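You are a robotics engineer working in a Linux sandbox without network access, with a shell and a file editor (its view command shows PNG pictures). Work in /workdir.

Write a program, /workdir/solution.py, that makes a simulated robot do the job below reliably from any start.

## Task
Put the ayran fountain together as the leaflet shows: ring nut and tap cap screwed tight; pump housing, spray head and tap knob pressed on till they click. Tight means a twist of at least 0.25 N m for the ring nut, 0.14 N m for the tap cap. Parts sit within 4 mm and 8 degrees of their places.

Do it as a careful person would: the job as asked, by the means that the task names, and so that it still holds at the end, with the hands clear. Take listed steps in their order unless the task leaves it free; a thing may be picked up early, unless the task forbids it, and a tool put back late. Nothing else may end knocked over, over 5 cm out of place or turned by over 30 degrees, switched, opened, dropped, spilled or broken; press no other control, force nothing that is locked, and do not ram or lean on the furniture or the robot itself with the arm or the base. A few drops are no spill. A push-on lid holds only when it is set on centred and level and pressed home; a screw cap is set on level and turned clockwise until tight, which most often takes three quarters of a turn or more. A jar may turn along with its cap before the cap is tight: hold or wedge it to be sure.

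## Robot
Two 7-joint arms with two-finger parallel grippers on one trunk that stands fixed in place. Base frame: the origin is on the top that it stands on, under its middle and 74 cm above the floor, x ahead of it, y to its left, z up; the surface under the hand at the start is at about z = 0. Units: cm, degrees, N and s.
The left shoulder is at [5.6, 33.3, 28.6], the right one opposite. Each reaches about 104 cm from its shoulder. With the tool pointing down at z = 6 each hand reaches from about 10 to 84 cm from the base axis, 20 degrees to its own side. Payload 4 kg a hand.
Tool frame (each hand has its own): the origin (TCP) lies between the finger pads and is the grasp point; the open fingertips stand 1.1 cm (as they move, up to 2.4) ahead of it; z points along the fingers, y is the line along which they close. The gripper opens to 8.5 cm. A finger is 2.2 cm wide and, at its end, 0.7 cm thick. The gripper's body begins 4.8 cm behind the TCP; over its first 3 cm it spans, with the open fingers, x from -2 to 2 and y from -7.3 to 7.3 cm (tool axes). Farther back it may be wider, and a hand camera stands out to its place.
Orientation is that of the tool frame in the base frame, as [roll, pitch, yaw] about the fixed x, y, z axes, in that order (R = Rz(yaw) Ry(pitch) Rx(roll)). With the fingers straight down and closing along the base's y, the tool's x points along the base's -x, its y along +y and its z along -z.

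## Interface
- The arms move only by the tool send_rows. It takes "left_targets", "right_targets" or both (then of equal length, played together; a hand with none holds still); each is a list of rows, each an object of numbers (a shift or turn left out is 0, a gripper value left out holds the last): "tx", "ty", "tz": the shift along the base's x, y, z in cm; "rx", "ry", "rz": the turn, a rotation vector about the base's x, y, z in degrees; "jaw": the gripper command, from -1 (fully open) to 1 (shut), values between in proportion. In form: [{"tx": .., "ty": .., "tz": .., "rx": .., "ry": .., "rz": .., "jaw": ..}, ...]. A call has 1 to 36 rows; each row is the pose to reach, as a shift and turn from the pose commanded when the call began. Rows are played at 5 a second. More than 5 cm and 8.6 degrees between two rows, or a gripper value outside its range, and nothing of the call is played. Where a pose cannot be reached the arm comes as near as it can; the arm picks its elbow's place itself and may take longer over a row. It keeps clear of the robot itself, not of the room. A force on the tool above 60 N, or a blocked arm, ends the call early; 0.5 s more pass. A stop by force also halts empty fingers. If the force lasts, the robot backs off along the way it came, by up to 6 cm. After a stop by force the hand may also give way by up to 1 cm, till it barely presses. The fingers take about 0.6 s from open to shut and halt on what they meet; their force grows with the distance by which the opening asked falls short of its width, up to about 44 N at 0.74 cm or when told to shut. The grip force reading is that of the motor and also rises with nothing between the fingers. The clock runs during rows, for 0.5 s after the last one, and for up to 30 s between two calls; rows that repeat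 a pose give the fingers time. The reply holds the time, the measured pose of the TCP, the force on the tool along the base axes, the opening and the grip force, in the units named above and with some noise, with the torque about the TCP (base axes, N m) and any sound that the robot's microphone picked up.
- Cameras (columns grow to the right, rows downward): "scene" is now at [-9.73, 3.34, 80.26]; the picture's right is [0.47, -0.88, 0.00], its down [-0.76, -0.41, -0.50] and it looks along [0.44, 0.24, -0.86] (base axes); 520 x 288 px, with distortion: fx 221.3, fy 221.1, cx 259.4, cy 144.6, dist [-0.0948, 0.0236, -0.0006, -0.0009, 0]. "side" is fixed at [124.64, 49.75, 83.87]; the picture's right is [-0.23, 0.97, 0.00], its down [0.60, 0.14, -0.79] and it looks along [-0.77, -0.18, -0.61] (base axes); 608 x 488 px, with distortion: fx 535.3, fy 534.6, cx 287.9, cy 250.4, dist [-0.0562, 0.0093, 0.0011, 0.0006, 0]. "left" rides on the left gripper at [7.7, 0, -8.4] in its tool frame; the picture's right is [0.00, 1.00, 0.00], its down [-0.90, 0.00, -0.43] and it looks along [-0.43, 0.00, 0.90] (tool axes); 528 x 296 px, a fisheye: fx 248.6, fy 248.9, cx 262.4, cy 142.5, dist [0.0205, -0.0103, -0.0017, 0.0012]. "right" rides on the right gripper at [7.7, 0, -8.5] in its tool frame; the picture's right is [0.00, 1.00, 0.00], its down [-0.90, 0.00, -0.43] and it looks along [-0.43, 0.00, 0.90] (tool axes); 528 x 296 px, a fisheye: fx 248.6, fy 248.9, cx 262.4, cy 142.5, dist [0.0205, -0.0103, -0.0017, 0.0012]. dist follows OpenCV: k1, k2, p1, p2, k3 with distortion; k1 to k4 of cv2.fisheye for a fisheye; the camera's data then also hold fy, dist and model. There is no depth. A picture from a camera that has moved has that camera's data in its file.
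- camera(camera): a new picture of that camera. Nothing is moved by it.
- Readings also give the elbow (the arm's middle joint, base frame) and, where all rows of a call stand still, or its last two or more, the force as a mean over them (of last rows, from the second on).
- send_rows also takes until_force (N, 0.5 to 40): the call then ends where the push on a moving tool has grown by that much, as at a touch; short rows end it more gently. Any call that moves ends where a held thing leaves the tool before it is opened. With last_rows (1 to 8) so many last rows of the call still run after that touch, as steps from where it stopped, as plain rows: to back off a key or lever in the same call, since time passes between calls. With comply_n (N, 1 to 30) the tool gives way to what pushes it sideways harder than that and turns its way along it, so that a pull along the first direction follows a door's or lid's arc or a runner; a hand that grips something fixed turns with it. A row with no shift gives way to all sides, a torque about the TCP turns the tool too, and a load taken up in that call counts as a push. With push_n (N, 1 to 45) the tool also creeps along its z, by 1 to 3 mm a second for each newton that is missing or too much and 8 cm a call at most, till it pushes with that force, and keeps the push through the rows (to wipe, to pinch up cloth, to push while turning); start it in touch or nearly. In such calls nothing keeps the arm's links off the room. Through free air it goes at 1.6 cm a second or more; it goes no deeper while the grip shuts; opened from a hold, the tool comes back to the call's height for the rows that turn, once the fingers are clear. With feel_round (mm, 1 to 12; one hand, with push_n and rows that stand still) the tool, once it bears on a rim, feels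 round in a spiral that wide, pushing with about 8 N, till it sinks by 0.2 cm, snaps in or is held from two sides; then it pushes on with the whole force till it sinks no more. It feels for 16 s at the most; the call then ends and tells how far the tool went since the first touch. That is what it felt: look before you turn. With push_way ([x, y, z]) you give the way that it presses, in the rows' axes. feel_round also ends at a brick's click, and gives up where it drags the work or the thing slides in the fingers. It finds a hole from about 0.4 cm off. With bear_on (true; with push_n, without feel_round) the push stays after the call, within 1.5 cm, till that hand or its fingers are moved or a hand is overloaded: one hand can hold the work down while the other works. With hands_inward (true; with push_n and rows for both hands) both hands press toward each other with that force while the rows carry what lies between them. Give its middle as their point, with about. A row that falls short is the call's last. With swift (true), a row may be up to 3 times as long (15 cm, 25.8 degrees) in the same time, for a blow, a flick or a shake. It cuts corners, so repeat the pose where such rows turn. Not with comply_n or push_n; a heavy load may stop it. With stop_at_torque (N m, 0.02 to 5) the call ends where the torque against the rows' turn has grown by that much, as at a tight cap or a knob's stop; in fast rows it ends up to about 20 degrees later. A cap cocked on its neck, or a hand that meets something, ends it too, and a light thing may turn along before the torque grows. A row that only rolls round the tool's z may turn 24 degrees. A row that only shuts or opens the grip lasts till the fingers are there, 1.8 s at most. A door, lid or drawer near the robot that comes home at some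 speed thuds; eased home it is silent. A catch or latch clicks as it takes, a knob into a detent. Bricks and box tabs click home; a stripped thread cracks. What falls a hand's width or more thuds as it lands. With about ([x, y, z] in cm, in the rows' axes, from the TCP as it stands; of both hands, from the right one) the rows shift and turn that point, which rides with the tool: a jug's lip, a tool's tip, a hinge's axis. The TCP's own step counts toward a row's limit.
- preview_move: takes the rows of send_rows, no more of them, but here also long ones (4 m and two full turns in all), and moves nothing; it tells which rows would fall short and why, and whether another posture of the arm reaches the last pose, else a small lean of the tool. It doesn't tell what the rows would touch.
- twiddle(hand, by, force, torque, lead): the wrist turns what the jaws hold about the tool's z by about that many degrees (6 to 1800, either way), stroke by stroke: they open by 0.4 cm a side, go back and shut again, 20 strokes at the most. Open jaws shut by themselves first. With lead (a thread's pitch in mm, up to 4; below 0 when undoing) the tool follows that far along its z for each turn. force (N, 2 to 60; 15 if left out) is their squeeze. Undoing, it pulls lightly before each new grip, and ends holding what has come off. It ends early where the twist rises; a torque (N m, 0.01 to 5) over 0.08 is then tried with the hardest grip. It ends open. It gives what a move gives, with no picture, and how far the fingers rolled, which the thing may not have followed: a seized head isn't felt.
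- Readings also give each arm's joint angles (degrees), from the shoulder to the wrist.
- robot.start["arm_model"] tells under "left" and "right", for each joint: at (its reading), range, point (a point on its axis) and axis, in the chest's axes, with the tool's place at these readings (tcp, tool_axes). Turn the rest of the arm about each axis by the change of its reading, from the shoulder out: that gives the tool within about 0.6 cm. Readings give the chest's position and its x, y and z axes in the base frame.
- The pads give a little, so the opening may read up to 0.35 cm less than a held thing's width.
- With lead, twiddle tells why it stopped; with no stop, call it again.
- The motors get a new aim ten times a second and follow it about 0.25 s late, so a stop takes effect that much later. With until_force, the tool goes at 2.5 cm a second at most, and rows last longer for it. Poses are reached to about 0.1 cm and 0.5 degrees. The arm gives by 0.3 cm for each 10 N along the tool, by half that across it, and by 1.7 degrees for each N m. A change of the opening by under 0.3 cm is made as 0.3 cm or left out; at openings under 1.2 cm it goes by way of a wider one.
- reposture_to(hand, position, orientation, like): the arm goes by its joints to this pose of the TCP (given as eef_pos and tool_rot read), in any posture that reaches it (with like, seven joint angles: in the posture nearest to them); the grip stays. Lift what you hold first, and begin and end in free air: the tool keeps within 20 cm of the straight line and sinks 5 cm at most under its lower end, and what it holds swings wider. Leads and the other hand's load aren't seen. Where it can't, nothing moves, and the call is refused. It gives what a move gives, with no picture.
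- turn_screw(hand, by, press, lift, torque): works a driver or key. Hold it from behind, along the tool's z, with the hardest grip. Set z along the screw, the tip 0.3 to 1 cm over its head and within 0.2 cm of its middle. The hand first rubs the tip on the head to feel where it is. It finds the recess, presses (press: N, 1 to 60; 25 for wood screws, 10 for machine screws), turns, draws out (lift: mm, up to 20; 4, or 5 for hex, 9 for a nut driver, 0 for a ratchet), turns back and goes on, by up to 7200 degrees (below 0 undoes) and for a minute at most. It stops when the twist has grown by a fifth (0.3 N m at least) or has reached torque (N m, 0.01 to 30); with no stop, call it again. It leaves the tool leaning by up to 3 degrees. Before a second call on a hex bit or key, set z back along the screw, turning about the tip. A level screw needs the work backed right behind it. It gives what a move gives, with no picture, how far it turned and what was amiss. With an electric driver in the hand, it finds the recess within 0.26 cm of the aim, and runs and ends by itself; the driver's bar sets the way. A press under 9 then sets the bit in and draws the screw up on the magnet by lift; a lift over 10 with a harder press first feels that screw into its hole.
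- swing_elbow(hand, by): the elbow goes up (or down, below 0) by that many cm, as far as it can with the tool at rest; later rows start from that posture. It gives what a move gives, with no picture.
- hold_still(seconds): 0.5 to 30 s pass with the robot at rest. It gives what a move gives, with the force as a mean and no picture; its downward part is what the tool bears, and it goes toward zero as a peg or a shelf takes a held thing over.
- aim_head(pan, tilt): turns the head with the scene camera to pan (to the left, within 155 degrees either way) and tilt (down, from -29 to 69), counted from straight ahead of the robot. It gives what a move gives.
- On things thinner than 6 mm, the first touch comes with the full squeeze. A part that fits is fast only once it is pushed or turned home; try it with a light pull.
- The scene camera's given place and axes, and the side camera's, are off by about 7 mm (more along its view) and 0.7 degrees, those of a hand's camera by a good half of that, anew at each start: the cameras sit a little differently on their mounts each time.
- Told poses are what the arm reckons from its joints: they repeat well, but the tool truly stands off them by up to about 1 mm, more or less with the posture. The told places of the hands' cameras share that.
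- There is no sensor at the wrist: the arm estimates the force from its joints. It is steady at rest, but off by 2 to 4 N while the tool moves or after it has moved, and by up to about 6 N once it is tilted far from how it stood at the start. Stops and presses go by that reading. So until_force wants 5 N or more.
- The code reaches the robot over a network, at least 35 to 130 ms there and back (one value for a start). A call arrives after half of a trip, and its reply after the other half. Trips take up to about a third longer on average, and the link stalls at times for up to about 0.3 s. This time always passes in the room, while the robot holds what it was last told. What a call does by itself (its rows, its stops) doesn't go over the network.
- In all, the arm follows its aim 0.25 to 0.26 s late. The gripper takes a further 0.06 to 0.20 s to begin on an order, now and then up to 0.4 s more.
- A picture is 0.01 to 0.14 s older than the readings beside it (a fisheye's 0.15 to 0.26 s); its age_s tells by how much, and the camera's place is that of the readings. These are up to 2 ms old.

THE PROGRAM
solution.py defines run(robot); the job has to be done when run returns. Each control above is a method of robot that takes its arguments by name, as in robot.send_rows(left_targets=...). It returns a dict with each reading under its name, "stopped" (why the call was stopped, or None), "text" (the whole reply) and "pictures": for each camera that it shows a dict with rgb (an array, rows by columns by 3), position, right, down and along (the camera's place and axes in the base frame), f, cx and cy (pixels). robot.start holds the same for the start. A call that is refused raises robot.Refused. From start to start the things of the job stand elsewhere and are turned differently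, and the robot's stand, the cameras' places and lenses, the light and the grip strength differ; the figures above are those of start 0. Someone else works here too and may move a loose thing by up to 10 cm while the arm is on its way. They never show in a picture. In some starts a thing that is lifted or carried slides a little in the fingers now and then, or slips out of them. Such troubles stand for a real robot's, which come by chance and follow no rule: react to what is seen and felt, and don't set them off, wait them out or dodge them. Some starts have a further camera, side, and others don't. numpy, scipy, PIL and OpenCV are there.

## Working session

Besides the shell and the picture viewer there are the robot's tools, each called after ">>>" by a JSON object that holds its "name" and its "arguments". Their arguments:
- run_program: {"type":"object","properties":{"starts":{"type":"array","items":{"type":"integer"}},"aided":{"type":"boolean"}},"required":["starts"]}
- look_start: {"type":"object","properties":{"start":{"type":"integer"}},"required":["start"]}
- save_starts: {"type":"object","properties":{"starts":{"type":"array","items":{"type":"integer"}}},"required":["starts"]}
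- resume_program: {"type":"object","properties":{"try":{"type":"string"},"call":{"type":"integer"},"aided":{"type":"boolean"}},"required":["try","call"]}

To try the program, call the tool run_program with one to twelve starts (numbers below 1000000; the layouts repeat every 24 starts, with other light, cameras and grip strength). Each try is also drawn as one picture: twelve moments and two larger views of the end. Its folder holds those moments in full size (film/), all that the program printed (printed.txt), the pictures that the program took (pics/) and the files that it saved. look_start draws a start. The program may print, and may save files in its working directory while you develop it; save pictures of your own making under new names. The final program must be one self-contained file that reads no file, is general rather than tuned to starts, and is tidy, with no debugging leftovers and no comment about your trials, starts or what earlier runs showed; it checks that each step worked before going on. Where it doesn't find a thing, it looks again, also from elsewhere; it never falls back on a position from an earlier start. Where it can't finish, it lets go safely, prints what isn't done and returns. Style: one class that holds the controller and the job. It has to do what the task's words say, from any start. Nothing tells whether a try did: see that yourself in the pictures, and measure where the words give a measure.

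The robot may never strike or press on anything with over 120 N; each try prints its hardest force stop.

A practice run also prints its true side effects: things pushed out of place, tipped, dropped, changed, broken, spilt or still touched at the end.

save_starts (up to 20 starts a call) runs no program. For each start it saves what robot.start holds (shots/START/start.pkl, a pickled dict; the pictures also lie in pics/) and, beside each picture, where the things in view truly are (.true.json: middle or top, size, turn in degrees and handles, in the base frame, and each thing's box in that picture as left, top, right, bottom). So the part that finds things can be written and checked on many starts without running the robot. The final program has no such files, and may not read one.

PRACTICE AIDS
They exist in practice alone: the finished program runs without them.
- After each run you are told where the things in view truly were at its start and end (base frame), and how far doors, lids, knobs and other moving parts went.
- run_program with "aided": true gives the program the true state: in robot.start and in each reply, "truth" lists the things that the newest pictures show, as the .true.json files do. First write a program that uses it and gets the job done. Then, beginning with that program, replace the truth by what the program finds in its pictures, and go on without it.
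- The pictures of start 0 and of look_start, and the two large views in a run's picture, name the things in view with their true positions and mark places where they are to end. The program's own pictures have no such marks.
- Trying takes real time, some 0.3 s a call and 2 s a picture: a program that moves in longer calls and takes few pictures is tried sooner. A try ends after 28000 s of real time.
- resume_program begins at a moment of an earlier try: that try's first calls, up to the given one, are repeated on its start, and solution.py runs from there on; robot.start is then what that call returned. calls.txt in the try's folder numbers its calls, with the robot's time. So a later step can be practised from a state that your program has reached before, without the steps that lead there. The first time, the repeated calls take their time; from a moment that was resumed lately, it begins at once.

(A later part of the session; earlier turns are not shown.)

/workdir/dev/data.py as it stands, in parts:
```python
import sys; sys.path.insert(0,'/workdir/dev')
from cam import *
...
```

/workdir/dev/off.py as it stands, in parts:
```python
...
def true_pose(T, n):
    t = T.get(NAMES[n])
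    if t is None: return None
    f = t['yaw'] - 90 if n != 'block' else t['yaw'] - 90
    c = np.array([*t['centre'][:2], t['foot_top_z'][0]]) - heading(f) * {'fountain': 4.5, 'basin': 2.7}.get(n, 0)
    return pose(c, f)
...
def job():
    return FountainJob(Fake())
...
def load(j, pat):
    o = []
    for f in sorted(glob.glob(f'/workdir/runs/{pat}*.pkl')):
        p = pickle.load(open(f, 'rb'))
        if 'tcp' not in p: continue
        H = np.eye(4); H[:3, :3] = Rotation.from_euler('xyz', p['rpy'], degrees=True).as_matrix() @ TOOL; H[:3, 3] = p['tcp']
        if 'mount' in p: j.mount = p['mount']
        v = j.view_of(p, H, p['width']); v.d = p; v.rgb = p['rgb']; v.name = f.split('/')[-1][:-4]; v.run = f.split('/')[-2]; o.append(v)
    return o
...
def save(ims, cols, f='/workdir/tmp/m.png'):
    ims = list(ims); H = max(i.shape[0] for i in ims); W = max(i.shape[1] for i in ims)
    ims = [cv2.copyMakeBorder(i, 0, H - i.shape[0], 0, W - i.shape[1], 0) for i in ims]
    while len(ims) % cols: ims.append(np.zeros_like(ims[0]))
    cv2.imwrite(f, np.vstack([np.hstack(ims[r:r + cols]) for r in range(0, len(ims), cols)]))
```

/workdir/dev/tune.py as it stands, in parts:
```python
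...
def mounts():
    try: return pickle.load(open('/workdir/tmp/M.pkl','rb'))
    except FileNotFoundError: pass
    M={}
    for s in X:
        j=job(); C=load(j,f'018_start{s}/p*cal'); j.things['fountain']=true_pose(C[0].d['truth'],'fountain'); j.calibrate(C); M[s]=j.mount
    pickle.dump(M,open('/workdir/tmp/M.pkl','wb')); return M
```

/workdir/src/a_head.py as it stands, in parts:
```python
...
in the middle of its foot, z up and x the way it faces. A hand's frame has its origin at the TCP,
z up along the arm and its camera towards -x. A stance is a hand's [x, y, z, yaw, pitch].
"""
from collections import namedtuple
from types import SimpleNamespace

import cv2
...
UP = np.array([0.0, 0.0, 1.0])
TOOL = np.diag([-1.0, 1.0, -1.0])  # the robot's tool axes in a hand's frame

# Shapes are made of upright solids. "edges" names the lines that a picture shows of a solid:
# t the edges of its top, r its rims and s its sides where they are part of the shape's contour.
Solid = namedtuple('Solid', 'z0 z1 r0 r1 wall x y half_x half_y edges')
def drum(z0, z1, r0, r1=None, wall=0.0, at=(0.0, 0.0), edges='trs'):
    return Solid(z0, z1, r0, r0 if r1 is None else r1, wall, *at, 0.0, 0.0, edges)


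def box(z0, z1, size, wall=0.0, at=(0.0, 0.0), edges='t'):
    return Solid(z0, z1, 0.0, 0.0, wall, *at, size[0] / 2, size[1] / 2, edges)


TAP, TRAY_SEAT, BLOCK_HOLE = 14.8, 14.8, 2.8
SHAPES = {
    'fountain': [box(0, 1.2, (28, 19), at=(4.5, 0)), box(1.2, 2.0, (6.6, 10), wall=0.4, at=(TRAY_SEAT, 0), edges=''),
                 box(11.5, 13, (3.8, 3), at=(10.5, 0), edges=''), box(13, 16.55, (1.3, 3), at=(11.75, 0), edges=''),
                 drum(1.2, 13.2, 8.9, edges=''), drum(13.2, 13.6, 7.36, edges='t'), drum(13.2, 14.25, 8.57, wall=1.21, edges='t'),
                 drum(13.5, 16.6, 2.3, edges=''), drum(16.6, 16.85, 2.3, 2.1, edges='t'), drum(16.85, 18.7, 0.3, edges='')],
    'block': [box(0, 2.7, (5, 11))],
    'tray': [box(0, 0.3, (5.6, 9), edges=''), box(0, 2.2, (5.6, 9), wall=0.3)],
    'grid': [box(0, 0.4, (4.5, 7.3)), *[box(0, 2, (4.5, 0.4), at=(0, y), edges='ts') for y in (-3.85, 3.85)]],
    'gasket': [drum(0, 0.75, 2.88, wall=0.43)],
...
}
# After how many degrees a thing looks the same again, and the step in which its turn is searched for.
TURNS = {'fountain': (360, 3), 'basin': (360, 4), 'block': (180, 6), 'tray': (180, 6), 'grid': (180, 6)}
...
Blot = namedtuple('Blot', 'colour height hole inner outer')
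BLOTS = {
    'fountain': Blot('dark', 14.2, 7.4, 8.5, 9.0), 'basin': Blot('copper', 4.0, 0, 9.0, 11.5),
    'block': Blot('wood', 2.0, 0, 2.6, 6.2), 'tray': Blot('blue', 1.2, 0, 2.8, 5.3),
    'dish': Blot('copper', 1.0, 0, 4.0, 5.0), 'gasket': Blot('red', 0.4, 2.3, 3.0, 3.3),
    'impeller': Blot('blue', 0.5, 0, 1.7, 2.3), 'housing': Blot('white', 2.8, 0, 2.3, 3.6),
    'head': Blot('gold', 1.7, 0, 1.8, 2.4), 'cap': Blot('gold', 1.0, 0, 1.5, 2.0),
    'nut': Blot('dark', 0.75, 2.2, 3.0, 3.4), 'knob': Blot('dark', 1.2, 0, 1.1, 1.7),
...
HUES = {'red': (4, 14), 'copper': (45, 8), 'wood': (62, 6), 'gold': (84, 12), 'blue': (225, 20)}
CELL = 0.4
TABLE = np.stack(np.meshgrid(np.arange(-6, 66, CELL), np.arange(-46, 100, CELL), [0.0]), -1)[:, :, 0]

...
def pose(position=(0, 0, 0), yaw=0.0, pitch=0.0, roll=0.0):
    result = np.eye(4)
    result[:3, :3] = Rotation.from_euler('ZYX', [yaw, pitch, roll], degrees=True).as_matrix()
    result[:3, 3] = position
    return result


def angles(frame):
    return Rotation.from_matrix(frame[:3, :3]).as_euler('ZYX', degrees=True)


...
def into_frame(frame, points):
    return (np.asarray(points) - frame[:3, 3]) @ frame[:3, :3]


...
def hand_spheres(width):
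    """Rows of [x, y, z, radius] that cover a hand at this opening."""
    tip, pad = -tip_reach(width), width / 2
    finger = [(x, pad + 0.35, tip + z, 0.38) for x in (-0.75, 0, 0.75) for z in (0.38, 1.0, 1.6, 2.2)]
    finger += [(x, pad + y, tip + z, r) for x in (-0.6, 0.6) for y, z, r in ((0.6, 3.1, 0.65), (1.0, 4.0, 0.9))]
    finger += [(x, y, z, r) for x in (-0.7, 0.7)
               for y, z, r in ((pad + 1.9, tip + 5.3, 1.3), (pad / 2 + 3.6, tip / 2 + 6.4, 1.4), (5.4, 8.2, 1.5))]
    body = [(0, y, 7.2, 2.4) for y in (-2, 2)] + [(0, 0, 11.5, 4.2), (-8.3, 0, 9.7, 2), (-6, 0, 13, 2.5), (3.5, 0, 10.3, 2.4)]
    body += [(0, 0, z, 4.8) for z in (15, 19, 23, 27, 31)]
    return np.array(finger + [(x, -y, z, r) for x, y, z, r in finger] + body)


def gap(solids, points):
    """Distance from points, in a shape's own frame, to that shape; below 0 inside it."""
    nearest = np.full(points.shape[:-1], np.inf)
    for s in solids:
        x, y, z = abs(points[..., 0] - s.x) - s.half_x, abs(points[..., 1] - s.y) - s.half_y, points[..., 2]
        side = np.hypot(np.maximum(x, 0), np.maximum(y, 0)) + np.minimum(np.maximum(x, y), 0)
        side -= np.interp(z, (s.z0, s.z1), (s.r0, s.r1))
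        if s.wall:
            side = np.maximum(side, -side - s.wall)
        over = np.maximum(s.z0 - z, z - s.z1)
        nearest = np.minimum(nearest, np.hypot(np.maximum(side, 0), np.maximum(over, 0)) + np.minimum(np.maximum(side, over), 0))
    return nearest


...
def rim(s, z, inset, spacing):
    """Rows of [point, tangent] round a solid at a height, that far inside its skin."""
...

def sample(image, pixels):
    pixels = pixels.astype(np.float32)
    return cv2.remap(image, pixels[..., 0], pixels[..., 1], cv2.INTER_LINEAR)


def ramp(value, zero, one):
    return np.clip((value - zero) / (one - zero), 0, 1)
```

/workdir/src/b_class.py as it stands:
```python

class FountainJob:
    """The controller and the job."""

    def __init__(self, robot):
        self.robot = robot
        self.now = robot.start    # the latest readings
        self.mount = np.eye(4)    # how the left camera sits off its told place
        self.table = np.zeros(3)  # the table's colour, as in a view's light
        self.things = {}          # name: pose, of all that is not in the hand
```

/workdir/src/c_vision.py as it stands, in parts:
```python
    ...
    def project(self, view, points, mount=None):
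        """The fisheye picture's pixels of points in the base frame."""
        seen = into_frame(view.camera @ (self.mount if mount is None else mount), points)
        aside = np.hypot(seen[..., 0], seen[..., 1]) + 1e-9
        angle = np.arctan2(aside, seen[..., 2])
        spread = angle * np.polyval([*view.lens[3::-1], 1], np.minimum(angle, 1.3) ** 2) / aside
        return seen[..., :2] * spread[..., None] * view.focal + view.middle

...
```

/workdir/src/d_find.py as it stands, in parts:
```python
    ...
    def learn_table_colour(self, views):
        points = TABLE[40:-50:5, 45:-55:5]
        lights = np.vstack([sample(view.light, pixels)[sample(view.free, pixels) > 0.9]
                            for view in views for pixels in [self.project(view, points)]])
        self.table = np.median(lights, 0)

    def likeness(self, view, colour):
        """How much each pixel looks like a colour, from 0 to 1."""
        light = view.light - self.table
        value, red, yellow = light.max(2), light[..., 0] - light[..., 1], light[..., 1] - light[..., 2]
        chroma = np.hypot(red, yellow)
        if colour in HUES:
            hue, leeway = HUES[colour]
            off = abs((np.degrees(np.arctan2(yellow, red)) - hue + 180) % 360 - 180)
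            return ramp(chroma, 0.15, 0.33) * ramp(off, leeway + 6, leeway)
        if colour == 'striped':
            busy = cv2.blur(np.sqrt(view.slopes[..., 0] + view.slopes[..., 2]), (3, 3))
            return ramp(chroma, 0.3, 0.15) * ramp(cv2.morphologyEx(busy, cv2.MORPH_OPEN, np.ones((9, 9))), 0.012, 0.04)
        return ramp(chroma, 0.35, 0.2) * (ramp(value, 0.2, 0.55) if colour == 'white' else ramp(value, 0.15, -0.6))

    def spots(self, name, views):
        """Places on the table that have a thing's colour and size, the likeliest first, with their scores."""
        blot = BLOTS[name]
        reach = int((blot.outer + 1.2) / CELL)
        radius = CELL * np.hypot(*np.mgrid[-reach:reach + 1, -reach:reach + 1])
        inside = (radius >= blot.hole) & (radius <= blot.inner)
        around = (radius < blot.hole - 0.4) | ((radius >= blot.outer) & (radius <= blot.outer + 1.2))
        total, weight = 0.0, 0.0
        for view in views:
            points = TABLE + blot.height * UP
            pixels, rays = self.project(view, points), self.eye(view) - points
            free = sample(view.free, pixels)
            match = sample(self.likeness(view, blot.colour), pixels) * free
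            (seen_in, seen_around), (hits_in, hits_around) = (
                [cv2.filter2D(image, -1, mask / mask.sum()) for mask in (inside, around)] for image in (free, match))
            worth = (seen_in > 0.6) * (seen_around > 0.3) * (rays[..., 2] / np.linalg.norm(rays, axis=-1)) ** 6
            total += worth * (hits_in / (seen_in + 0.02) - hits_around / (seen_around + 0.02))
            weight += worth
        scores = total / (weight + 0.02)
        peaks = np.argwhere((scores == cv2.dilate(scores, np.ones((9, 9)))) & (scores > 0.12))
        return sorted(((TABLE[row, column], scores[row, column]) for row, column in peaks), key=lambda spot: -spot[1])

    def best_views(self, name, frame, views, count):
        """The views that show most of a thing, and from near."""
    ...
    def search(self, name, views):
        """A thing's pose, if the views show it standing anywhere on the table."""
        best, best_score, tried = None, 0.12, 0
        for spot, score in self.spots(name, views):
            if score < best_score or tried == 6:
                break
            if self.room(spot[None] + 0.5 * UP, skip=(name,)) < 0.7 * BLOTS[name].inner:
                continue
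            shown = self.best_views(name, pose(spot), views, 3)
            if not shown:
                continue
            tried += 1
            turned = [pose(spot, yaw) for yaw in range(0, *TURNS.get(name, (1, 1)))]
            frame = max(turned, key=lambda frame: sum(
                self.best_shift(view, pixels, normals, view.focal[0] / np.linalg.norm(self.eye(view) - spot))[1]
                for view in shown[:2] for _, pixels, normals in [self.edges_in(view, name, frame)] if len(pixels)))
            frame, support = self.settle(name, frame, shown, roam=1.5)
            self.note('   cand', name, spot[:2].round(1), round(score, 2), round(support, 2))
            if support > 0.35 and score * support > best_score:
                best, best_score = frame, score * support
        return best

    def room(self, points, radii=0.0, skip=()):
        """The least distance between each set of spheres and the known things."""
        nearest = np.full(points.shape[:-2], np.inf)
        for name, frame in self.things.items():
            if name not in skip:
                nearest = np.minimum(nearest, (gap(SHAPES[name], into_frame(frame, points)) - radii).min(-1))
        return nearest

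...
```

View /workdir/tmp/m.png

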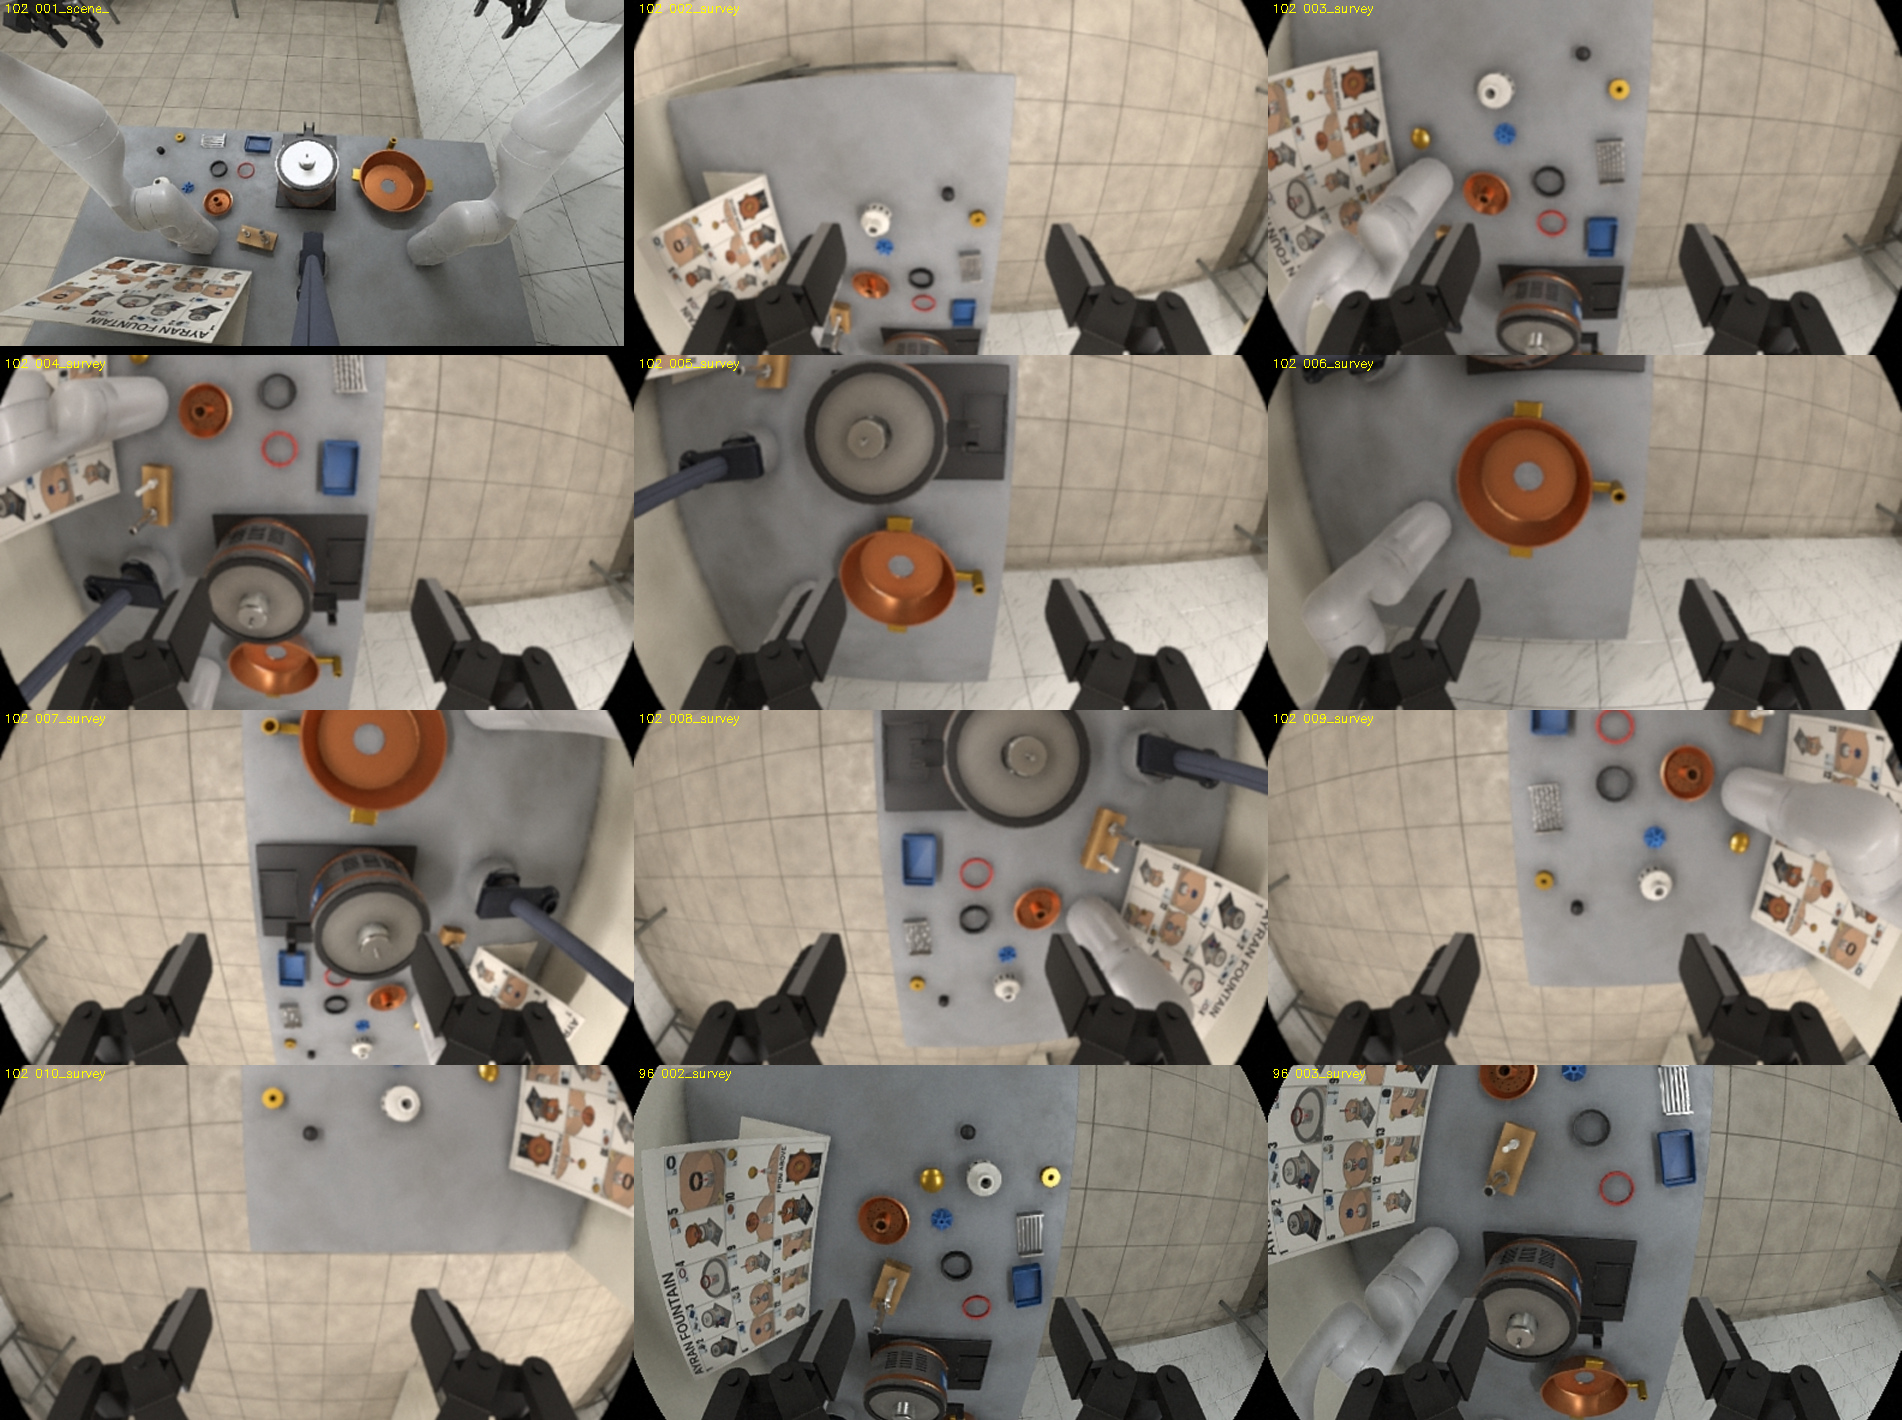

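```bash
cd /workdir && python - <<'EOF'
import re
p='src/a_head.py'; s=open(p).read()
s=s.replace('''z up along the arm and its camera towards -x. A stance is a hand's [x, y, z, yaw, pitch].''','''z up along the arm and its camera towards -x. A stance is a pose as [x, y, z, yaw, pitch, roll].''')
s=s.replace('''from collections import namedtuple
''','''from collections import namedtuple
from itertools import product
''')
s=s.replace('''TOOL = np.diag([-1.0, 1.0, -1.0])  # the robot's tool axes in a hand's frame
''','''SIDES = {'left': 1, 'right': -1}
SHOULDER, UPPER_ARM, FOREARM, WRIST = np.array([6.0, 33.0, 28.6]), 42.1, 31.4, 30.95
WIDE, FINGER = 8.5, 2.2
''')
s=s.replace('''# t the edges of its top, r its rims and s its sides where they are part of the shape's contour.''','''# t the edges of its top, r its rims and s its sides where they are part of the shape's contour;
# with f they count only from afar.''')
s=s.replace("'grid': [box(0, 0.4, (4.5, 7.3)),","'grid': [box(0, 0.4, (4.5, 7.3), edges='tf'),")
s=s.replace('''# After how many degrees''','''ROBOT = [drum(0, 12, 5), drum(12, 80, 2.5), *[drum(*size, at=(6, y)) for size in ((0, 22, 5.2), (22, 36, 7)) for y in (-33, 33)]]
LEAFLET = [Solid(0, 27, 10, 0, 0, -15, 0, 0, 60, '')]  # the room kept free for it behind the hindmost part
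# After how many degrees''')
s=s.replace('''    result = np.eye(4)
    result[:3, :3] = Rotation.from_euler('ZYX', [yaw, pitch, roll], degrees=True).as_matrix()
    result[:3, 3] = position
    return result
''','''    """A pose, or a stack of them where any of the arguments is a list."""
    turns = np.stack(np.broadcast_arrays(yaw, pitch, roll), -1)
    result = np.tile(np.eye(4), np.broadcast_shapes(turns.shape[:-1], np.shape(position)[:-1]) + (1, 1))
    result[..., :3, :3] = Rotation.from_euler('ZYX', turns, degrees=True).as_matrix()
    result[..., :3, 3] = position
    return result
''')
s=s.replace('''    finger += [(x, pad + y, tip + z, r) for x in (-0.6, 0.6)''','''    finger += [(x, pad + 0.9, tip + z, 0.45) for x in (-0.4, 0.4) for z in (1.1, 2.0)]
    finger += [(x, pad + y, tip + z, r) for x in (-0.6, 0.6)''')
s=s.replace('''    for s in solids:
        for inset in {0.0, s.wall}:''','''    for s in solids:
        if 'f' in s.edges and spacing < 0.4:
            continue
        for inset in {0.0, s.wall}:''')
s=s.replace('''def sample(image, pixels):''','''def skin(solids):
    """Points spread over a shape's outside."""
    return np.vstack([rim(s, z, 0, 2.5)[:, :3] for s in solids for z in np.linspace(s.z0, s.z1, 2 + int((s.z1 - s.z0) / 3))])


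def joints(hands, side):
    """The arm's joint angles, with the elbow up, at poses of its hand."""
    sign = SIDES[side]
    x, y, z = (hands[..., :3, 3] + WRIST * hands[..., :3, 2] - SHOULDER * [1, sign, 1]).T
    bend = np.arccos(np.clip((x * x + y * y + z * z - UPPER_ARM ** 2 - FOREARM ** 2) / (2 * UPPER_ARM * FOREARM), -1, 1))
    lift = np.arctan2(np.hypot(x, y), z) - np.arctan2(FOREARM * np.sin(bend), UPPER_ARM + FOREARM * np.cos(bend))
    swing, lift, bend = np.degrees([np.arctan2(y, x), lift, bend])
    wrist = np.linalg.inv(pose(yaw=swing, pitch=lift + bend)) @ hands @ pose(pitch=180)
    roll, tilt, twist = Rotation.from_matrix(wrist[..., :3, :3]).as_euler('ZYZ', degrees=True).T
    return np.stack([-sign * swing, lift, 0 * lift, bend, sign * roll, tilt, sign * (twist % 360 - 180)], -1)


def strain(hands, side):
    """How far poses of a hand take its arm towards the joints' limits; 0 where it is at ease."""
    swing, lift, _, bend, _, tilt, twist = joints(hands, side).T
    elbow = SHOULDER[0] + UPPER_ARM * np.sin(np.radians(lift)) * np.cos(np.radians(swing))
    beyond = np.array([25 - bend, bend - 136, 20 - tilt, tilt - 106, abs(twist) - 145, -4 - elbow])
    return (np.maximum(beyond / 6, 0) ** 2).sum(0)


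def stance(hand, side, arm=None):
    """A hand's pose as a stance whose yaw tells how far the wrist is wound."""
    arm = joints(hand, side) if arm is None else arm
    yaw, pitch, roll = angles(hand)
    wound = -SIDES[side] * (arm[0] + arm[6]) - 180
    return np.r_[hand[:3, 3], yaw + 360 * round((wound - yaw) / 360), pitch, roll]


def backed(place, distance):
    """A stance drawn back along its own z."""
    return place + np.r_[distance * pose((0, 0, 0), *place[3:])[:3, 2], 0, 0, 0]


def arc(start, end, bulge, side):
    """Stances along which the wrist swings round the shoulder, farther out by a share on the way."""
    shares = np.linspace(0, 1, 25)
    places = start + np.outer(shares, end - start)
    wrists = places[:, :3] + WRIST * pose((0, 0, 0), *places[:, 3:].T)[:, :3, 2] - SHOULDER * [1, SIDES[side], 1]
    straight = wrists[:, 0] + 1j * wrists[:, 1]
    detour = straight[0] * (straight[-1] / straight[0]) ** shares * (1 + bulge * np.sin(np.pi * shares)) - straight
    places[:, :2] += np.c_[detour.real, detour.imag]
    return places


def paced(legs, step):
    """Poses along legs of stances, no more than step cm and 8 degrees apart."""
    places = []
    for leg in map(np.array, legs):
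        change = np.diff(leg, axis=0)
        effort = np.maximum(np.linalg.norm(change[:, :3], axis=1) / step, np.linalg.norm(change[:, 3:], axis=1) / 8)
        effort = np.r_[0, np.cumsum(effort + 1e-9)]
        marks = np.linspace(0, effort[-1], 1 + int(np.ceil(effort[-1])))[1:]
        places.append(np.transpose([np.interp(marks, effort, column) for column in leg.T]))
    places = np.vstack(places)
    return pose(places[:, :3], *places[:, 3:].T)


def sample(image, pixels):''')
s=s.replace('''CELL = 0.4
''','''
# How a part is taken: the fingertips' height over its foot, how far off its middle they pinch a wall,
# the opening beforehand, the width then held, and how far the hand may lean.
Grip = namedtuple('Grip', 'height aside opening width lean')
GRIPS = {
    'tray': Grip(1.5, 4.35, 1.8, 0.3, 25), 'grid': Grip(0.9, 3.87, 1.8, 0.4, 25), 'gasket': Grip(0.2, 2.54, 2.0, 0.65, 0),
    'basin': Grip(3.4, 11.9, 6.0, 4.0, 0), 'nut': Grip(0.4, 0, 7.2, 5.88, 0), 'impeller': Grip(0.12, 0, 5.2, 3.77, 0),
    'housing': Grip(3.2, 0, 4.2, 2.47, 25), 'riser': Grip(7.6, 0, 3.2, 1.61, 40), 'dish': Grip(1.3, 0, 4.0, 2.57, 30),
    'head': Grip(0.7, 0, 5.4, 4.0, 40), 'piston': Grip(6.0, 0, 2.4, 0.84, 40), 'cap': Grip(0.3, 0, 4.6, 3.19, 0),
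    'knob': Grip(0.4, 0, 3.8, 2.4, 15),
}
# The leaflet's steps: what a part goes onto, and its foot's height where it meets that, where the hand
# leaves it, and where it is home. Fingertips that far apart then feel for it at that height over its foot.
Step = namedtuple('Step', 'onto entry rest home apart felt')
STEPS = {
    'tray': Step('fountain', 2.0, 1.2, 1.2, None, None), 'grid': Step('tray', 3.4, 2.6, 2.6, None, None),
    'gasket': Step('fountain', 16.85, 16.65, 13.5, 5.0, 0.75), 'basin': Step('fountain', 18.7, 14.3, 14.3, None, None),
    'nut': Step('fountain', 16.85, 15.3, 14.7, 5.0, 1.5), 'impeller': Step('fountain', 18.7, 16.9, 16.9, 1.0, 1.65),
    'housing': Step('fountain', 18.7, 16.45, 16.3, 3.2, 3.0), 'riser': Step('housing', 21.55, 19.35, 19.35, 0.5, 10.5),
    'dish': Step('riser', 29.85, 23.35, 23.35, 2.0, 3.35), 'head': Step('riser', 29.85, 29.3, 28.6, 0.5, 2.7),
    'piston': Step('basin', 20.05, 19.7, 14.9, 0.0, 8.15), 'cap': Step('piston', 23.05, 19.4, 18.9, 1.6, 1.6),
    'knob': Step('piston', 23.05, 22.05, 21.9, 0.0, 2.35),
}
AHEAD = {'tray': TRAY_SEAT, 'piston': TAP}  # how far ahead of the middle of what it goes onto a part sits
SCREWS = {'nut': (0.5, 30, 1.0), 'cap': (0.3, 25, 1.67)}  # twist in N m, squeeze in N, pitch in mm
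CLICKS = ('housing', 'head', 'knob')

# Rounds of [x, y, yaw] from which the left hand looks over the table.
SURVEYS = (((35, 76, -90), (35, 48, -90), (35, 22, -90), (35, -10, -90), (35, -8, -270), (35, 18, -270), (35, 44, -270), (35, 62, -270)),
           ((24, 78, -180), (42, 70, -180), (50, 45, -180), (30, 50, -180), (48, 15, -180), (24, 8, -180), (30, -14, -180)))
CELL = 0.4
''')
open(p,'w').write(s)

p='src/d_find.py'; s=open(p).read()
s=s.replace('''            match = sample(self.likeness(view, blot.colour), pixels) * free
            (seen_in, seen_around), (hits_in, hits_around) = (
                [cv2.filter2D(image, -1, mask / mask.sum()) for mask in (inside, around)] for image in (free, match))
''','''            match = sample(self.likeness(view, blot.colour), pixels) * free
            bare = sample(self.likeness(view, 'table'), pixels) * free
            (seen_in, seen_around), (hits_in, hits_around), (_, bare_around) = (
                [cv2.filter2D(image, -1, mask / mask.sum()) for mask in (inside, around)] for image in (free, match, bare))
''')
s=s.replace('''            total += worth * (hits_in / (seen_in + 0.02) - hits_around / (seen_around + 0.02))
''','''            alone = 0.5 + 0.5 * bare_around / (seen_around + 0.02)
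            total += worth * alone * (hits_in / (seen_in + 0.02) - hits_around / (seen_around + 0.02))
''')
s=s.replace('''        if colour == 'striped':''','''        if colour == 'table':
            return ramp(chroma, 0.12, 0.06) * ramp(abs(value), 0.5, 0.25)
        if colour == 'striped':''')
s=s.replace("tried == 6","tried == 8")
s=s.replace("self.room(spot[None] + 0.5 * UP, skip=(name,))","self.room(spot + 0.5 * UP, skip=(name,))")
s=s.replace("best, best_score, tried = None, 0.12, 0","best, best_score, tried = None, 0.1, 0")
s=s[:s.index("    def room(self")]+'''    def room(self, points, skip=()):
        """The distance from points to the nearest of the known things."""
        nearest = np.full(points.shape[:-1], np.inf)
        for name, frame in self.things.items():
            if name not in skip:
                nearest = np.minimum(nearest, gap(SHAPES[name], into_frame(frame, points)))
        return nearest

    def stock_block(self, views):
        """Places the riser and the piston, which is the white one, in the drying block's holes."""
        holes = self.things['block'] @ pose([[0, BLOCK_HOLE, 0.5], [0, -BLOCK_HOLE, 0.5]])
        stems = holes[:, None, :3, 3] + np.outer(np.linspace(3, 7.5, 10), UP)
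        whiteness = sum((sample(self.likeness(view, 'white'), pixels) * sample(view.free, pixels)).mean(1)
                        for view in self.best_views('block', self.things['block'], views, 4) for pixels in [self.project(view, stems)])
        self.note('   whiteness', whiteness)
        for name, hole in zip(('riser', 'piston'), holes[np.argsort(whiteness)]):
            if name not in self.placed:
                self.things[name] = hole

    def find(self, names, views):
        """Enters those of these things that the views show on the table, and returns the others."""
        for name in names:
            self.things.pop(name, None)
        for name in names:
            frame = self.search(name, views)
            if frame is not None:
                self.things[name] = frame
                if name == 'block':
                    self.stock_block(views)
        return [name for name in names if name not in self.things]

    def note(self, *words):
        pass
'''
open(p,'w').write(s)

open('src/b_class.py','w').write('''

class FountainJob:
    """The controller and the job. A step that fails raises a RuntimeError that says what went wrong."""

    def __init__(self, robot):
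        self.robot = robot
        self.now = robot.start    # the latest readings
        self.heard = ''           # the sounds since the last part was taken
        self.mount = np.eye(4)    # how the left camera sits off its told place
        self.table = np.zeros(3)  # the table's colour, as in a view's light
        self.things = {}          # name: pose, of all that is not in the hand
        self.placed = []          # the parts that are on the fountain
        self.held = None          # the part in the left hand: its name, its pose in the hand, and where it came from

''')
p='dev/off.py'; s=open(p).read()
s=s.replace("H = np.eye(4); H[:3, :3] = Rotation.from_euler('xyz', p['rpy'], degrees=True).as_matrix() @ TOOL; H[:3, 3] = p['tcp']","H = pose(p['tcp'], *p['rpy'][::-1]) @ pose(pitch=180)")
open(p,'w').write(s)
EOF
cat > tmp/a.py <<'EOF'
import sys; sys.path.insert(0,'/workdir/dev')
from tune import *
M=mounts()
for s in X:
    j=job(); j.mount=M[s]; V=load(j,f'018_start{s}/p*survey'); j.learn_table_colour(V)
    log=[]; j.note=lambda *w: log.append(w)
    t=time.time(); miss=j.find(list(BLOTS),V)
    print(s,'missing',miss,round(time.time()-t,1),'tries',len(log),[w[1] for w in log if 'whit' in w[0]])
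    print('   ',' '.join(f"{n}:{np.linalg.norm((F-true_pose(V[-1].d['truth'],n))[:2,3]):.2f}" for n,F in j.things.items()))
    print('   ',' '.join(f"{w[1]}:{w[3]:.2f}/{w[4]:.2f}" for w in log if 'cand' in w[0]))
    for v in V[:3]: print(joints(v.hand,'left').round(), v.d['q'], stance(v.hand,'left').round())
EOF
python tmp/a.py
```

```text
96 missing [] 11.8 tries 22 [array([0.00893824, 2.776179  ], dtype=float32)]
    fountain:0.20 basin:0.21 block:0.15 riser:0.17 piston:0.24 tray:0.28 dish:0.28 gasket:0.20 impeller:0.18 housing:0.21 head:0.01 cap:0.23 nut:0.27 knob:0.19 grid:0.11
    fountain:0.53/0.89 basin:0.62/0.78 block:0.70/0.91 tray:0.57/0.69 tray:0.40/0.13 dish:0.79/0.79 gasket:0.65/0.85 impeller:0.63/0.82 housing:0.42/0.77 housing:0.41/0.20 housing:0.40/0.28 housing:0.36/0.28 housing:0.33/0.30 head:0.84/0.59 head:0.55/0.53 cap:0.63/0.95 nut:0.49/0.81 knob:0.63/0.99 grid:0.46/0.84 grid:0.45/0.36 grid:0.43/0.46
[-55.  28.   0.  52.  -0. 100. -35.] [-53.3, 28.4, 4.6, 51.8, -2.3, 99.9, -33.2] [ 35.  75.  40. -90.   0.   0.]
[-30.   3.   0.  87.  -0.  90. -59.] [-32.9, 3.1, -2.3, 86.4, 0.1, 90.6, -59.3] [ 35.  50.  40. -90.   0.   0.]
[  16.   -2.   -0.   91.    0.   91. -106.] [-10.5, -1.2, -24.9, 90.4, -0.4, 90.7, -104.3] [ 35.  25.  40. -90.   0.   0.]
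97 missing [] 14.6 tries 28 [array([2.8040295 , 0.01905251], dtype=float32)]
    fountain:0.07 basin:0.05 block:0.08 riser:0.03 piston:0.11 tray:0.06 dish:0.09 gasket:0.20 impeller:0.08 housing:0.02 head:0.09 cap:0.03 nut:0.14 knob:0.04 grid:0.07
    fountain:0.53/0.87 basin:0.59/0.71 block:0.54/0.96 tray:0.51/0.80 dish:0.71/0.83 gasket:0.58/0.82 impeller:0.51/0.79 housing:0.37/0.28 housing:0.35/0.24 housing:0.30/0.27 housing:0.29/0.23 housing:0.29/0.19 housing:0.29/0.23 housing:0.28/0.76 housing:0.26/0.26 head:0.69/0.62 cap:0.51/0.92 nut:0.39/0.69 knob:0.45/0.99 grid:0.39/0.39 grid:0.37/0.44 grid:0.37/0.30 grid:0.36/0.74 grid:0.36/0.69 grid:0.32/0.35 grid:0.30/0.36 grid:0.29/0.39
[-55.  29.   0.  52.   0. 100. -35.] [-57.6, 28.8, -4.6, 51.4, 2.3, 100.0, -36.1] [ 35.  75.  40. -90.   0.  -0.]
[-31.   3.   0.  87.  -0.  90. -59.] [-40.5, 3.1, -10.5, 86.3, 0.4, 90.4, -59.8] [ 35.  50.  40. -90.   0.   0.]
[  16.   -2.   -0.   91.    0.   91. -105.] [-18.2, -1.1, -32.3, 90.3, -0.5, 90.7, -104.0] [ 35.  25.  40. -90.   0.  -0.]
102 missing [] 12.1 tries 21 [array([0.        , 0.97781193], dtype=float32)]
    fountain:0.09 basin:0.11 block:0.32 riser:0.37 piston:0.28 tray:0.16 dish:0.13 gasket:0.16 impeller:0.14 housing:0.13 head:0.30 cap:0.05 nut:0.14 knob:0.07 grid:0.46
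    fountain:0.43/0.76 basin:0.74/0.61 block:0.83/0.62 block:0.70/0.39 tray:0.90/0.69 dish:0.92/0.72 gasket:0.85/0.80 impeller:0.87/0.72 housing:0.64/0.63 head:0.79/0.62 head:0.77/0.53 cap:0.88/0.83 nut:0.57/0.78 knob:0.83/0.88 grid:0.56/0.53 grid:0.54/0.43 grid:0.45/0.39 grid:0.38/0.35 grid:0.37/0.37 grid:0.32/0.42
[-55.  29.   0.  51.  -0. 100. -35.] [-49.3, 28.6, 13.0, 51.7, -6.4, 100.4, -30.3] [ 35.  75.  40. -90.  -0.   0.]
[-30.   3.   0.  87.   0.  90. -60.] [-25.6, 2.6, 5.2, 86.9, -0.1, 90.3, -59.2] [ 35.  50.  40. -90.   0.   0.]
[  15.   -2.   -0.   91.    0.   91. -105.] [-3.8, -1.1, -18.3, 90.5, -0.3, 90.8, -104.7] [ 35.  25.  40. -90.   0.  -0.]
106 missing [] 12.0 tries 23 [array([0.       , 2.8500671], dtype=float32)]
    fountain:0.09 basin:0.11 block:0.01 riser:0.02 piston:0.05 tray:0.14 dish:0.06 gasket:0.07 impeller:0.09 housing:0.08 head:0.09 cap:0.13 nut:0.16 knob:0.10 grid:0.05
    fountain:0.56/0.87 basin:0.64/0.74 block:0.59/0.96 block:0.57/0.68 tray:0.60/0.75 dish:0.78/0.80 gasket:0.69/0.86 impeller:0.61/0.77 housing:0.43/0.76 housing:0.40/0.21 housing:0.40/0.26 housing:0.35/0.22 housing:0.34/0.29 housing:0.33/0.29 head:0.82/0.65 cap:0.63/0.92 nut:0.48/0.72 knob:0.55/0.99 grid:0.48/0.27 grid:0.47/0.81 grid:0.45/0.37 grid:0.41/0.39
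[-55.  29.   0.  51.  -0. 100. -35.] [-52.4, 28.7, 6.7, 51.3, -3.3, 100.4, -32.3] [ 35.  75.  40. -90.  -0.  -0.]
[-30.   3.   0.  87.   0.  90. -60.] [-30.9, 2.8, -0.5, 86.7, 0.2, 90.4, -59.7] [ 35.  50.  40. -90.   0.  -0.]
[  15.   -2.   -0.   91.    0.   90. -105.] [-8.9, -1.4, -23.1, 90.6, -0.5, 90.5, -104.3] [ 35.  25.  40. -90.   0.   0.]
111 missing [] 11.5 tries 22 [array([3.3432686, 0.       ], dtype=float32)]
    fountain:0.09 basin:0.11 block:0.05 riser:0.02 piston:0.08 tray:0.21 dish:0.03 gasket:0.11 impeller:0.12 housing:0.06 head:0.17 cap:0.12 nut:0.11 knob:0.07 grid:0.03
    fountain:0.53/0.83 basin:0.62/0.74 block:0.66/0.86 tray:0.55/0.76 dish:0.79/0.83 gasket:0.63/0.82 impeller:0.58/0.83 housing:0.41/0.25 housing:0.40/0.35 housing:0.39/0.76 housing:0.35/0.27 housing:0.34/0.21 housing:0.31/0.18 head:0.81/0.61 cap:0.60/0.91 nut:0.46/0.78 knob:0.48/1.00 grid:0.48/0.75 grid:0.44/0.49 grid:0.42/0.44 grid:0.39/0.43
[-56.  28.   0.  52.  -0. 100. -35.] [-47.1, 28.4, 17.6, 52.5, -8.7, 100.0, -28.8] [ 35.  75.  40. -90.  -0.   0.]
[-30.   3.   0.  86.   0.  91. -60.] [-21.6, 3.0, 9.5, 86.4, -0.3, 91.0, -58.9] [ 35.  50.  40. -90.  -0.  -0.]
[  15.   -2.   -0.   91.   -0.   90. -106.] [0.3, -1.6, -14.2, 91.0, -0.4, 90.5, -104.7] [ 35.  25.  40. -90.   0.  -0.]
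119 missing [] 11.2 tries 18 [array([2.8342438, 0.       ], dtype=float32)]
    fountain:0.01 basin:0.03 block:0.07 riser:0.10 piston:0.10 tray:0.17 dish:0.05 gasket:0.08 impeller:0.11 housing:0.08 head:0.29 cap:0.10 nut:0.08 knob:0.09 grid:0.08
    fountain:0.58/0.82 basin:0.71/0.78 block:0.66/0.68 block:0.65/0.92 tray:0.76/0.70 dish:0.94/0.86 gasket:0.84/0.81 impeller:0.83/0.77 housing:0.58/0.83 head:0.92/0.61 head:0.72/0.59 cap:0.80/0.92 nut:0.59/0.79 knob:0.72/1.00 grid:0.60/0.78 grid:0.49/0.43 grid:0.48/0.39
[-55.  29.   0.  51.   0. 100. -35.] [-51.8, 28.5, 7.3, 51.6, -3.3, 100.1, -32.3] [ 35.  75.  40. -90.   0.  -0.]
[-30.   3.   0.  87.  -0.  90. -60.] [-30.5, 2.8, 0.1, 86.6, 0.0, 90.5, -59.6] [ 35.  50.  40. -90.   0.   0.]
[  15.   -2.   -0.   91.   -0.   90. -105.] [-8.5, -1.3, -22.6, 90.6, -0.8, 90.5, -103.9] [ 35.  25.  40. -90.  -0.   0.]
```

```bash
cd /workdir && python - <<'EOF'
p='src/d_find.py'; s=open(p).read()
s=s.replace('''            bare = sample(self.likeness(view, 'table'), pixels) * free
            (seen_in, seen_around), (hits_in, hits_around), (_, bare_around) = (
                [cv2.filter2D(image, -1, mask / mask.sum()) for mask in (inside, around)] for image in (free, match, bare))
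''','''            (seen_in, seen_around), (hits_in, hits_around) = (
                [cv2.filter2D(image, -1, mask / mask.sum()) for mask in (inside, around)] for image in (free, match))
''')
s=s.replace('''            alone = 0.5 + 0.5 * bare_around / (seen_around + 0.02)
            total += worth * alone * (hits_in / (seen_in + 0.02) - hits_around / (seen_around + 0.02))
''','''            total += worth * (hits_in / (seen_in + 0.02) - 2 * hits_around / (seen_around + 0.02))
''')
s=s.replace('''        if colour == 'table':
            return ramp(chroma, 0.12, 0.06) * ramp(abs(value), 0.5, 0.25)
''','')
open(p,'w').write(s)
p='src/a_head.py'; s=open(p).read()
s=s.replace("""    'head': Blot('gold', 1.7, 0, 1.8, 2.4), 'cap': Blot('gold', 1.0, 0, 1.5, 2.0),""","""    'cap': Blot('gold', 1.0, 0, 1.5, 2.0), 'head': Blot('gold', 1.7, 0, 1.8, 2.4),""")
open(p,'w').write(s)
EOF
sed -i '$d' tmp/a.py; python tmp/a.py
```

```text
96 missing [] 8.3 tries 16 [array([0.00893824, 2.776179  ], dtype=float32)]
    fountain:0.20 basin:0.21 block:0.15 riser:0.17 piston:0.24 tray:0.28 dish:0.28 gasket:0.20 impeller:0.18 housing:0.21 cap:0.23 head:0.01 nut:0.27 knob:0.19 grid:0.11
    fountain:0.25/0.89 basin:0.78/0.78 block:0.78/0.91 tray:0.92/0.69 dish:0.95/0.79 gasket:0.82/0.85 impeller:0.94/0.82 housing:0.42/0.29 housing:0.34/0.77 housing:0.28/0.20 cap:0.84/0.95 head:0.95/0.59 nut:0.52/0.81 knob:0.84/0.99 grid:0.69/0.84
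97 missing ['housing'] 11.7 tries 26 [array([2.8040295 , 0.01905251], dtype=float32)]
    fountain:0.07 basin:0.03 block:0.08 riser:0.03 piston:0.11 tray:0.06 dish:0.09 gasket:0.20 impeller:0.08 cap:0.03 head:0.10 nut:0.14 knob:0.04 grid:0.07
    fountain:0.27/0.87 basin:0.83/0.74 block:0.71/0.96 tray:0.92/0.80 dish:0.96/0.83 gasket:0.82/0.82 impeller:0.94/0.79 housing:0.37/0.28 housing:0.23/0.26 housing:0.21/0.19 housing:0.21/0.21 housing:0.19/0.27 housing:0.16/0.24 housing:0.14/0.13 cap:0.82/0.92 head:0.91/0.62 nut:0.56/0.69 knob:0.78/0.99 grid:0.59/0.26 grid:0.57/0.29 grid:0.56/0.74 grid:0.49/0.56 grid:0.48/0.39 grid:0.46/0.44 grid:0.42/0.35
102 missing ['fountain'] 8.4 tries 21 [array([0.        , 0.97781193], dtype=float32)]
    basin:0.11 block:0.32 riser:0.37 piston:0.28 tray:0.16 dish:0.13 gasket:0.16 impeller:0.14 housing:0.13 cap:0.05 head:0.30 nut:0.14 knob:0.07 grid:0.46
    basin:0.86/0.61 block:0.85/0.62 block:0.69/0.39 tray:0.94/0.69 dish:0.96/0.72 gasket:0.87/0.80 impeller:0.93/0.72 housing:0.64/0.63 cap:0.91/0.83 head:0.89/0.62 nut:0.32/0.78 knob:0.76/0.88 grid:0.57/0.30 grid:0.52/0.53 grid:0.40/0.39 grid:0.33/0.43 grid:0.30/0.18 grid:0.30/0.28 grid:0.29/0.17 grid:0.28/0.15
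106 missing [] 9.8 tries 18 [array([0.       , 2.8500671], dtype=float32)]
    fountain:0.09 basin:0.11 block:0.01 riser:0.02 piston:0.05 tray:0.14 dish:0.06 gasket:0.07 impeller:0.09 housing:0.08 cap:0.13 head:0.09 nut:0.16 knob:0.10 grid:0.06
    fountain:0.32/0.87 basin:0.80/0.74 block:0.70/0.96 tray:0.93/0.75 dish:0.95/0.80 gasket:0.80/0.86 impeller:0.93/0.77 housing:0.40/0.26 housing:0.39/0.76 cap:0.89/0.92 head:0.92/0.65 nut:0.52/0.72 knob:0.81/0.99 grid:0.62/0.27 grid:0.61/0.80 grid:0.49/0.39 grid:0.49/0.37
111 missing [] 13.5 tries 18 [array([3.3432686, 0.       ], dtype=float32)]
    fountain:0.09 basin:0.11 block:0.05 riser:0.02 piston:0.08 tray:0.21 dish:0.03 gasket:0.11 impeller:0.12 housing:0.06 cap:0.12 head:0.17 nut:0.11 knob:0.07 grid:0.04
    fountain:0.28/0.83 basin:0.79/0.74 block:0.74/0.86 tray:0.91/0.76 dish:0.96/0.83 gasket:0.81/0.82 impeller:0.95/0.83 housing:0.39/0.35 housing:0.29/0.76 housing:0.26/0.25 housing:0.24/0.18 housing:0.24/0.26 cap:0.84/0.91 head:0.91/0.61 nut:0.55/0.78 knob:0.78/1.00 grid:0.75/0.72
119 missing [] 11.9 tries 16 [array([2.8342438, 0.       ], dtype=float32)]
    fountain:0.01 basin:0.03 block:0.07 riser:0.10 piston:0.10 tray:0.17 dish:0.05 gasket:0.08 impeller:0.11 housing:0.08 cap:0.10 head:0.29 nut:0.08 knob:0.09 grid:0.08
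    fountain:0.37/0.82 basin:0.82/0.78 block:0.68/0.92 block:0.64/0.68 tray:0.93/0.70 dish:0.96/0.86 gasket:0.87/0.81 impeller:0.94/0.77 housing:0.49/0.83 housing:0.42/0.31 cap:0.88/0.92 head:0.94/0.61 nut:0.52/0.79 knob:0.81/1.00 grid:0.71/0.78
```

```bash
cd /workdir && sed -i 's/- 2 \* hits_around/- hits_around/' src/d_find.py && cat > tmp/b.py <<'EOF'
import sys; sys.path.insert(0,'/workdir/dev')
from tune import *
M=mounts(); ims=[]
for s in (97,111,102):
    j=job(); j.mount=M[s]; V=load(j,f'018_start{s}/p*survey'); j.learn_table_colour(V)
    print(s, np.exp(j.table))
    for n in ('housing','grid'):
        print('  ',n,true_pose(V[-1].d['truth'],n)[:2,3],[(p[:2].round().tolist(),round(float(sc),2)) for p,sc in j.spots(n,V)[:9]])
    v=V[1]
    ims+=[v.rgb[...,::-1]]+[np.repeat((j.likeness(v,c)*255).astype(np.uint8)[...,None],3,2) for c in ('white','striped')]
save(ims,3)
EOF
python tmp/b.py
```

```text
97 [114.71204 105.02883  93.57069]
   housing [40.2 71.7] [([11.0, 74.0], 0.61), ([11.0, 50.0], 0.56), ([10.0, 43.0], 0.47), ([11.0, 82.0], 0.46), ([11.0, 60.0], 0.46), ([40.0, 72.0], 0.44), ([8.0, 34.0], 0.43), ([6.0, 43.0], 0.39), ([8.0, -30.0], 0.38)]
   grid [47.8 57.4] [([50.0, 79.0], 0.82), ([48.0, 58.0], 0.69), ([48.0, 60.0], 0.68), ([12.0, 78.0], 0.65), ([40.0, 72.0], 0.62), ([39.0, 56.0], 0.6), ([11.0, 55.0], 0.6), ([9.0, 45.0], 0.56), ([10.0, 70.0], 0.52)]
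111 [129.329   111.48941  99.53768]
   housing [40.1 70.5] [([8.0, 76.0], 0.6), ([10.0, 53.0], 0.6), ([40.0, 70.0], 0.54), ([10.0, 62.0], 0.51), ([11.0, 45.0], 0.5), ([9.0, 34.0], 0.43), ([7.0, 45.0], 0.41), ([-6.0, 83.0], 0.39), ([8.0, 84.0], 0.38)]
   grid [50.5 60.8] [([50.0, 61.0], 0.86), ([8.0, 81.0], 0.68), ([40.0, 80.0], 0.66), ([10.0, 48.0], 0.64), ([41.0, 55.0], 0.58), ([10.0, 58.0], 0.57), ([7.0, 72.0], 0.49), ([40.0, 70.0], 0.48), ([-2.0, 82.0], 0.47)]
102 [142.94127 133.92096 131.20018]
   housing [21.6 49.9] [([22.0, 50.0], 0.65), ([-2.0, 50.0], 0.36), ([-3.0, 58.0], 0.29), ([14.0, 89.0], 0.2), ([-6.0, 19.0], 0.19), ([28.0, 86.0], 0.16), ([8.0, 35.0], 0.16), ([1.0, 91.0], 0.16), ([6.0, 88.0], 0.15)]
   grid [40.4 37. ] [([-3.0, 54.0], 0.62), ([30.0, 34.0], 0.61), ([19.0, 50.0], 0.61), ([35.0, 56.0], 0.6), ([41.0, 34.0], 0.58), ([0.0, 1.0], 0.48), ([40.0, 40.0], 0.47), ([25.0, 2.0], 0.46), ([39.0, -28.0], 0.44)]
```

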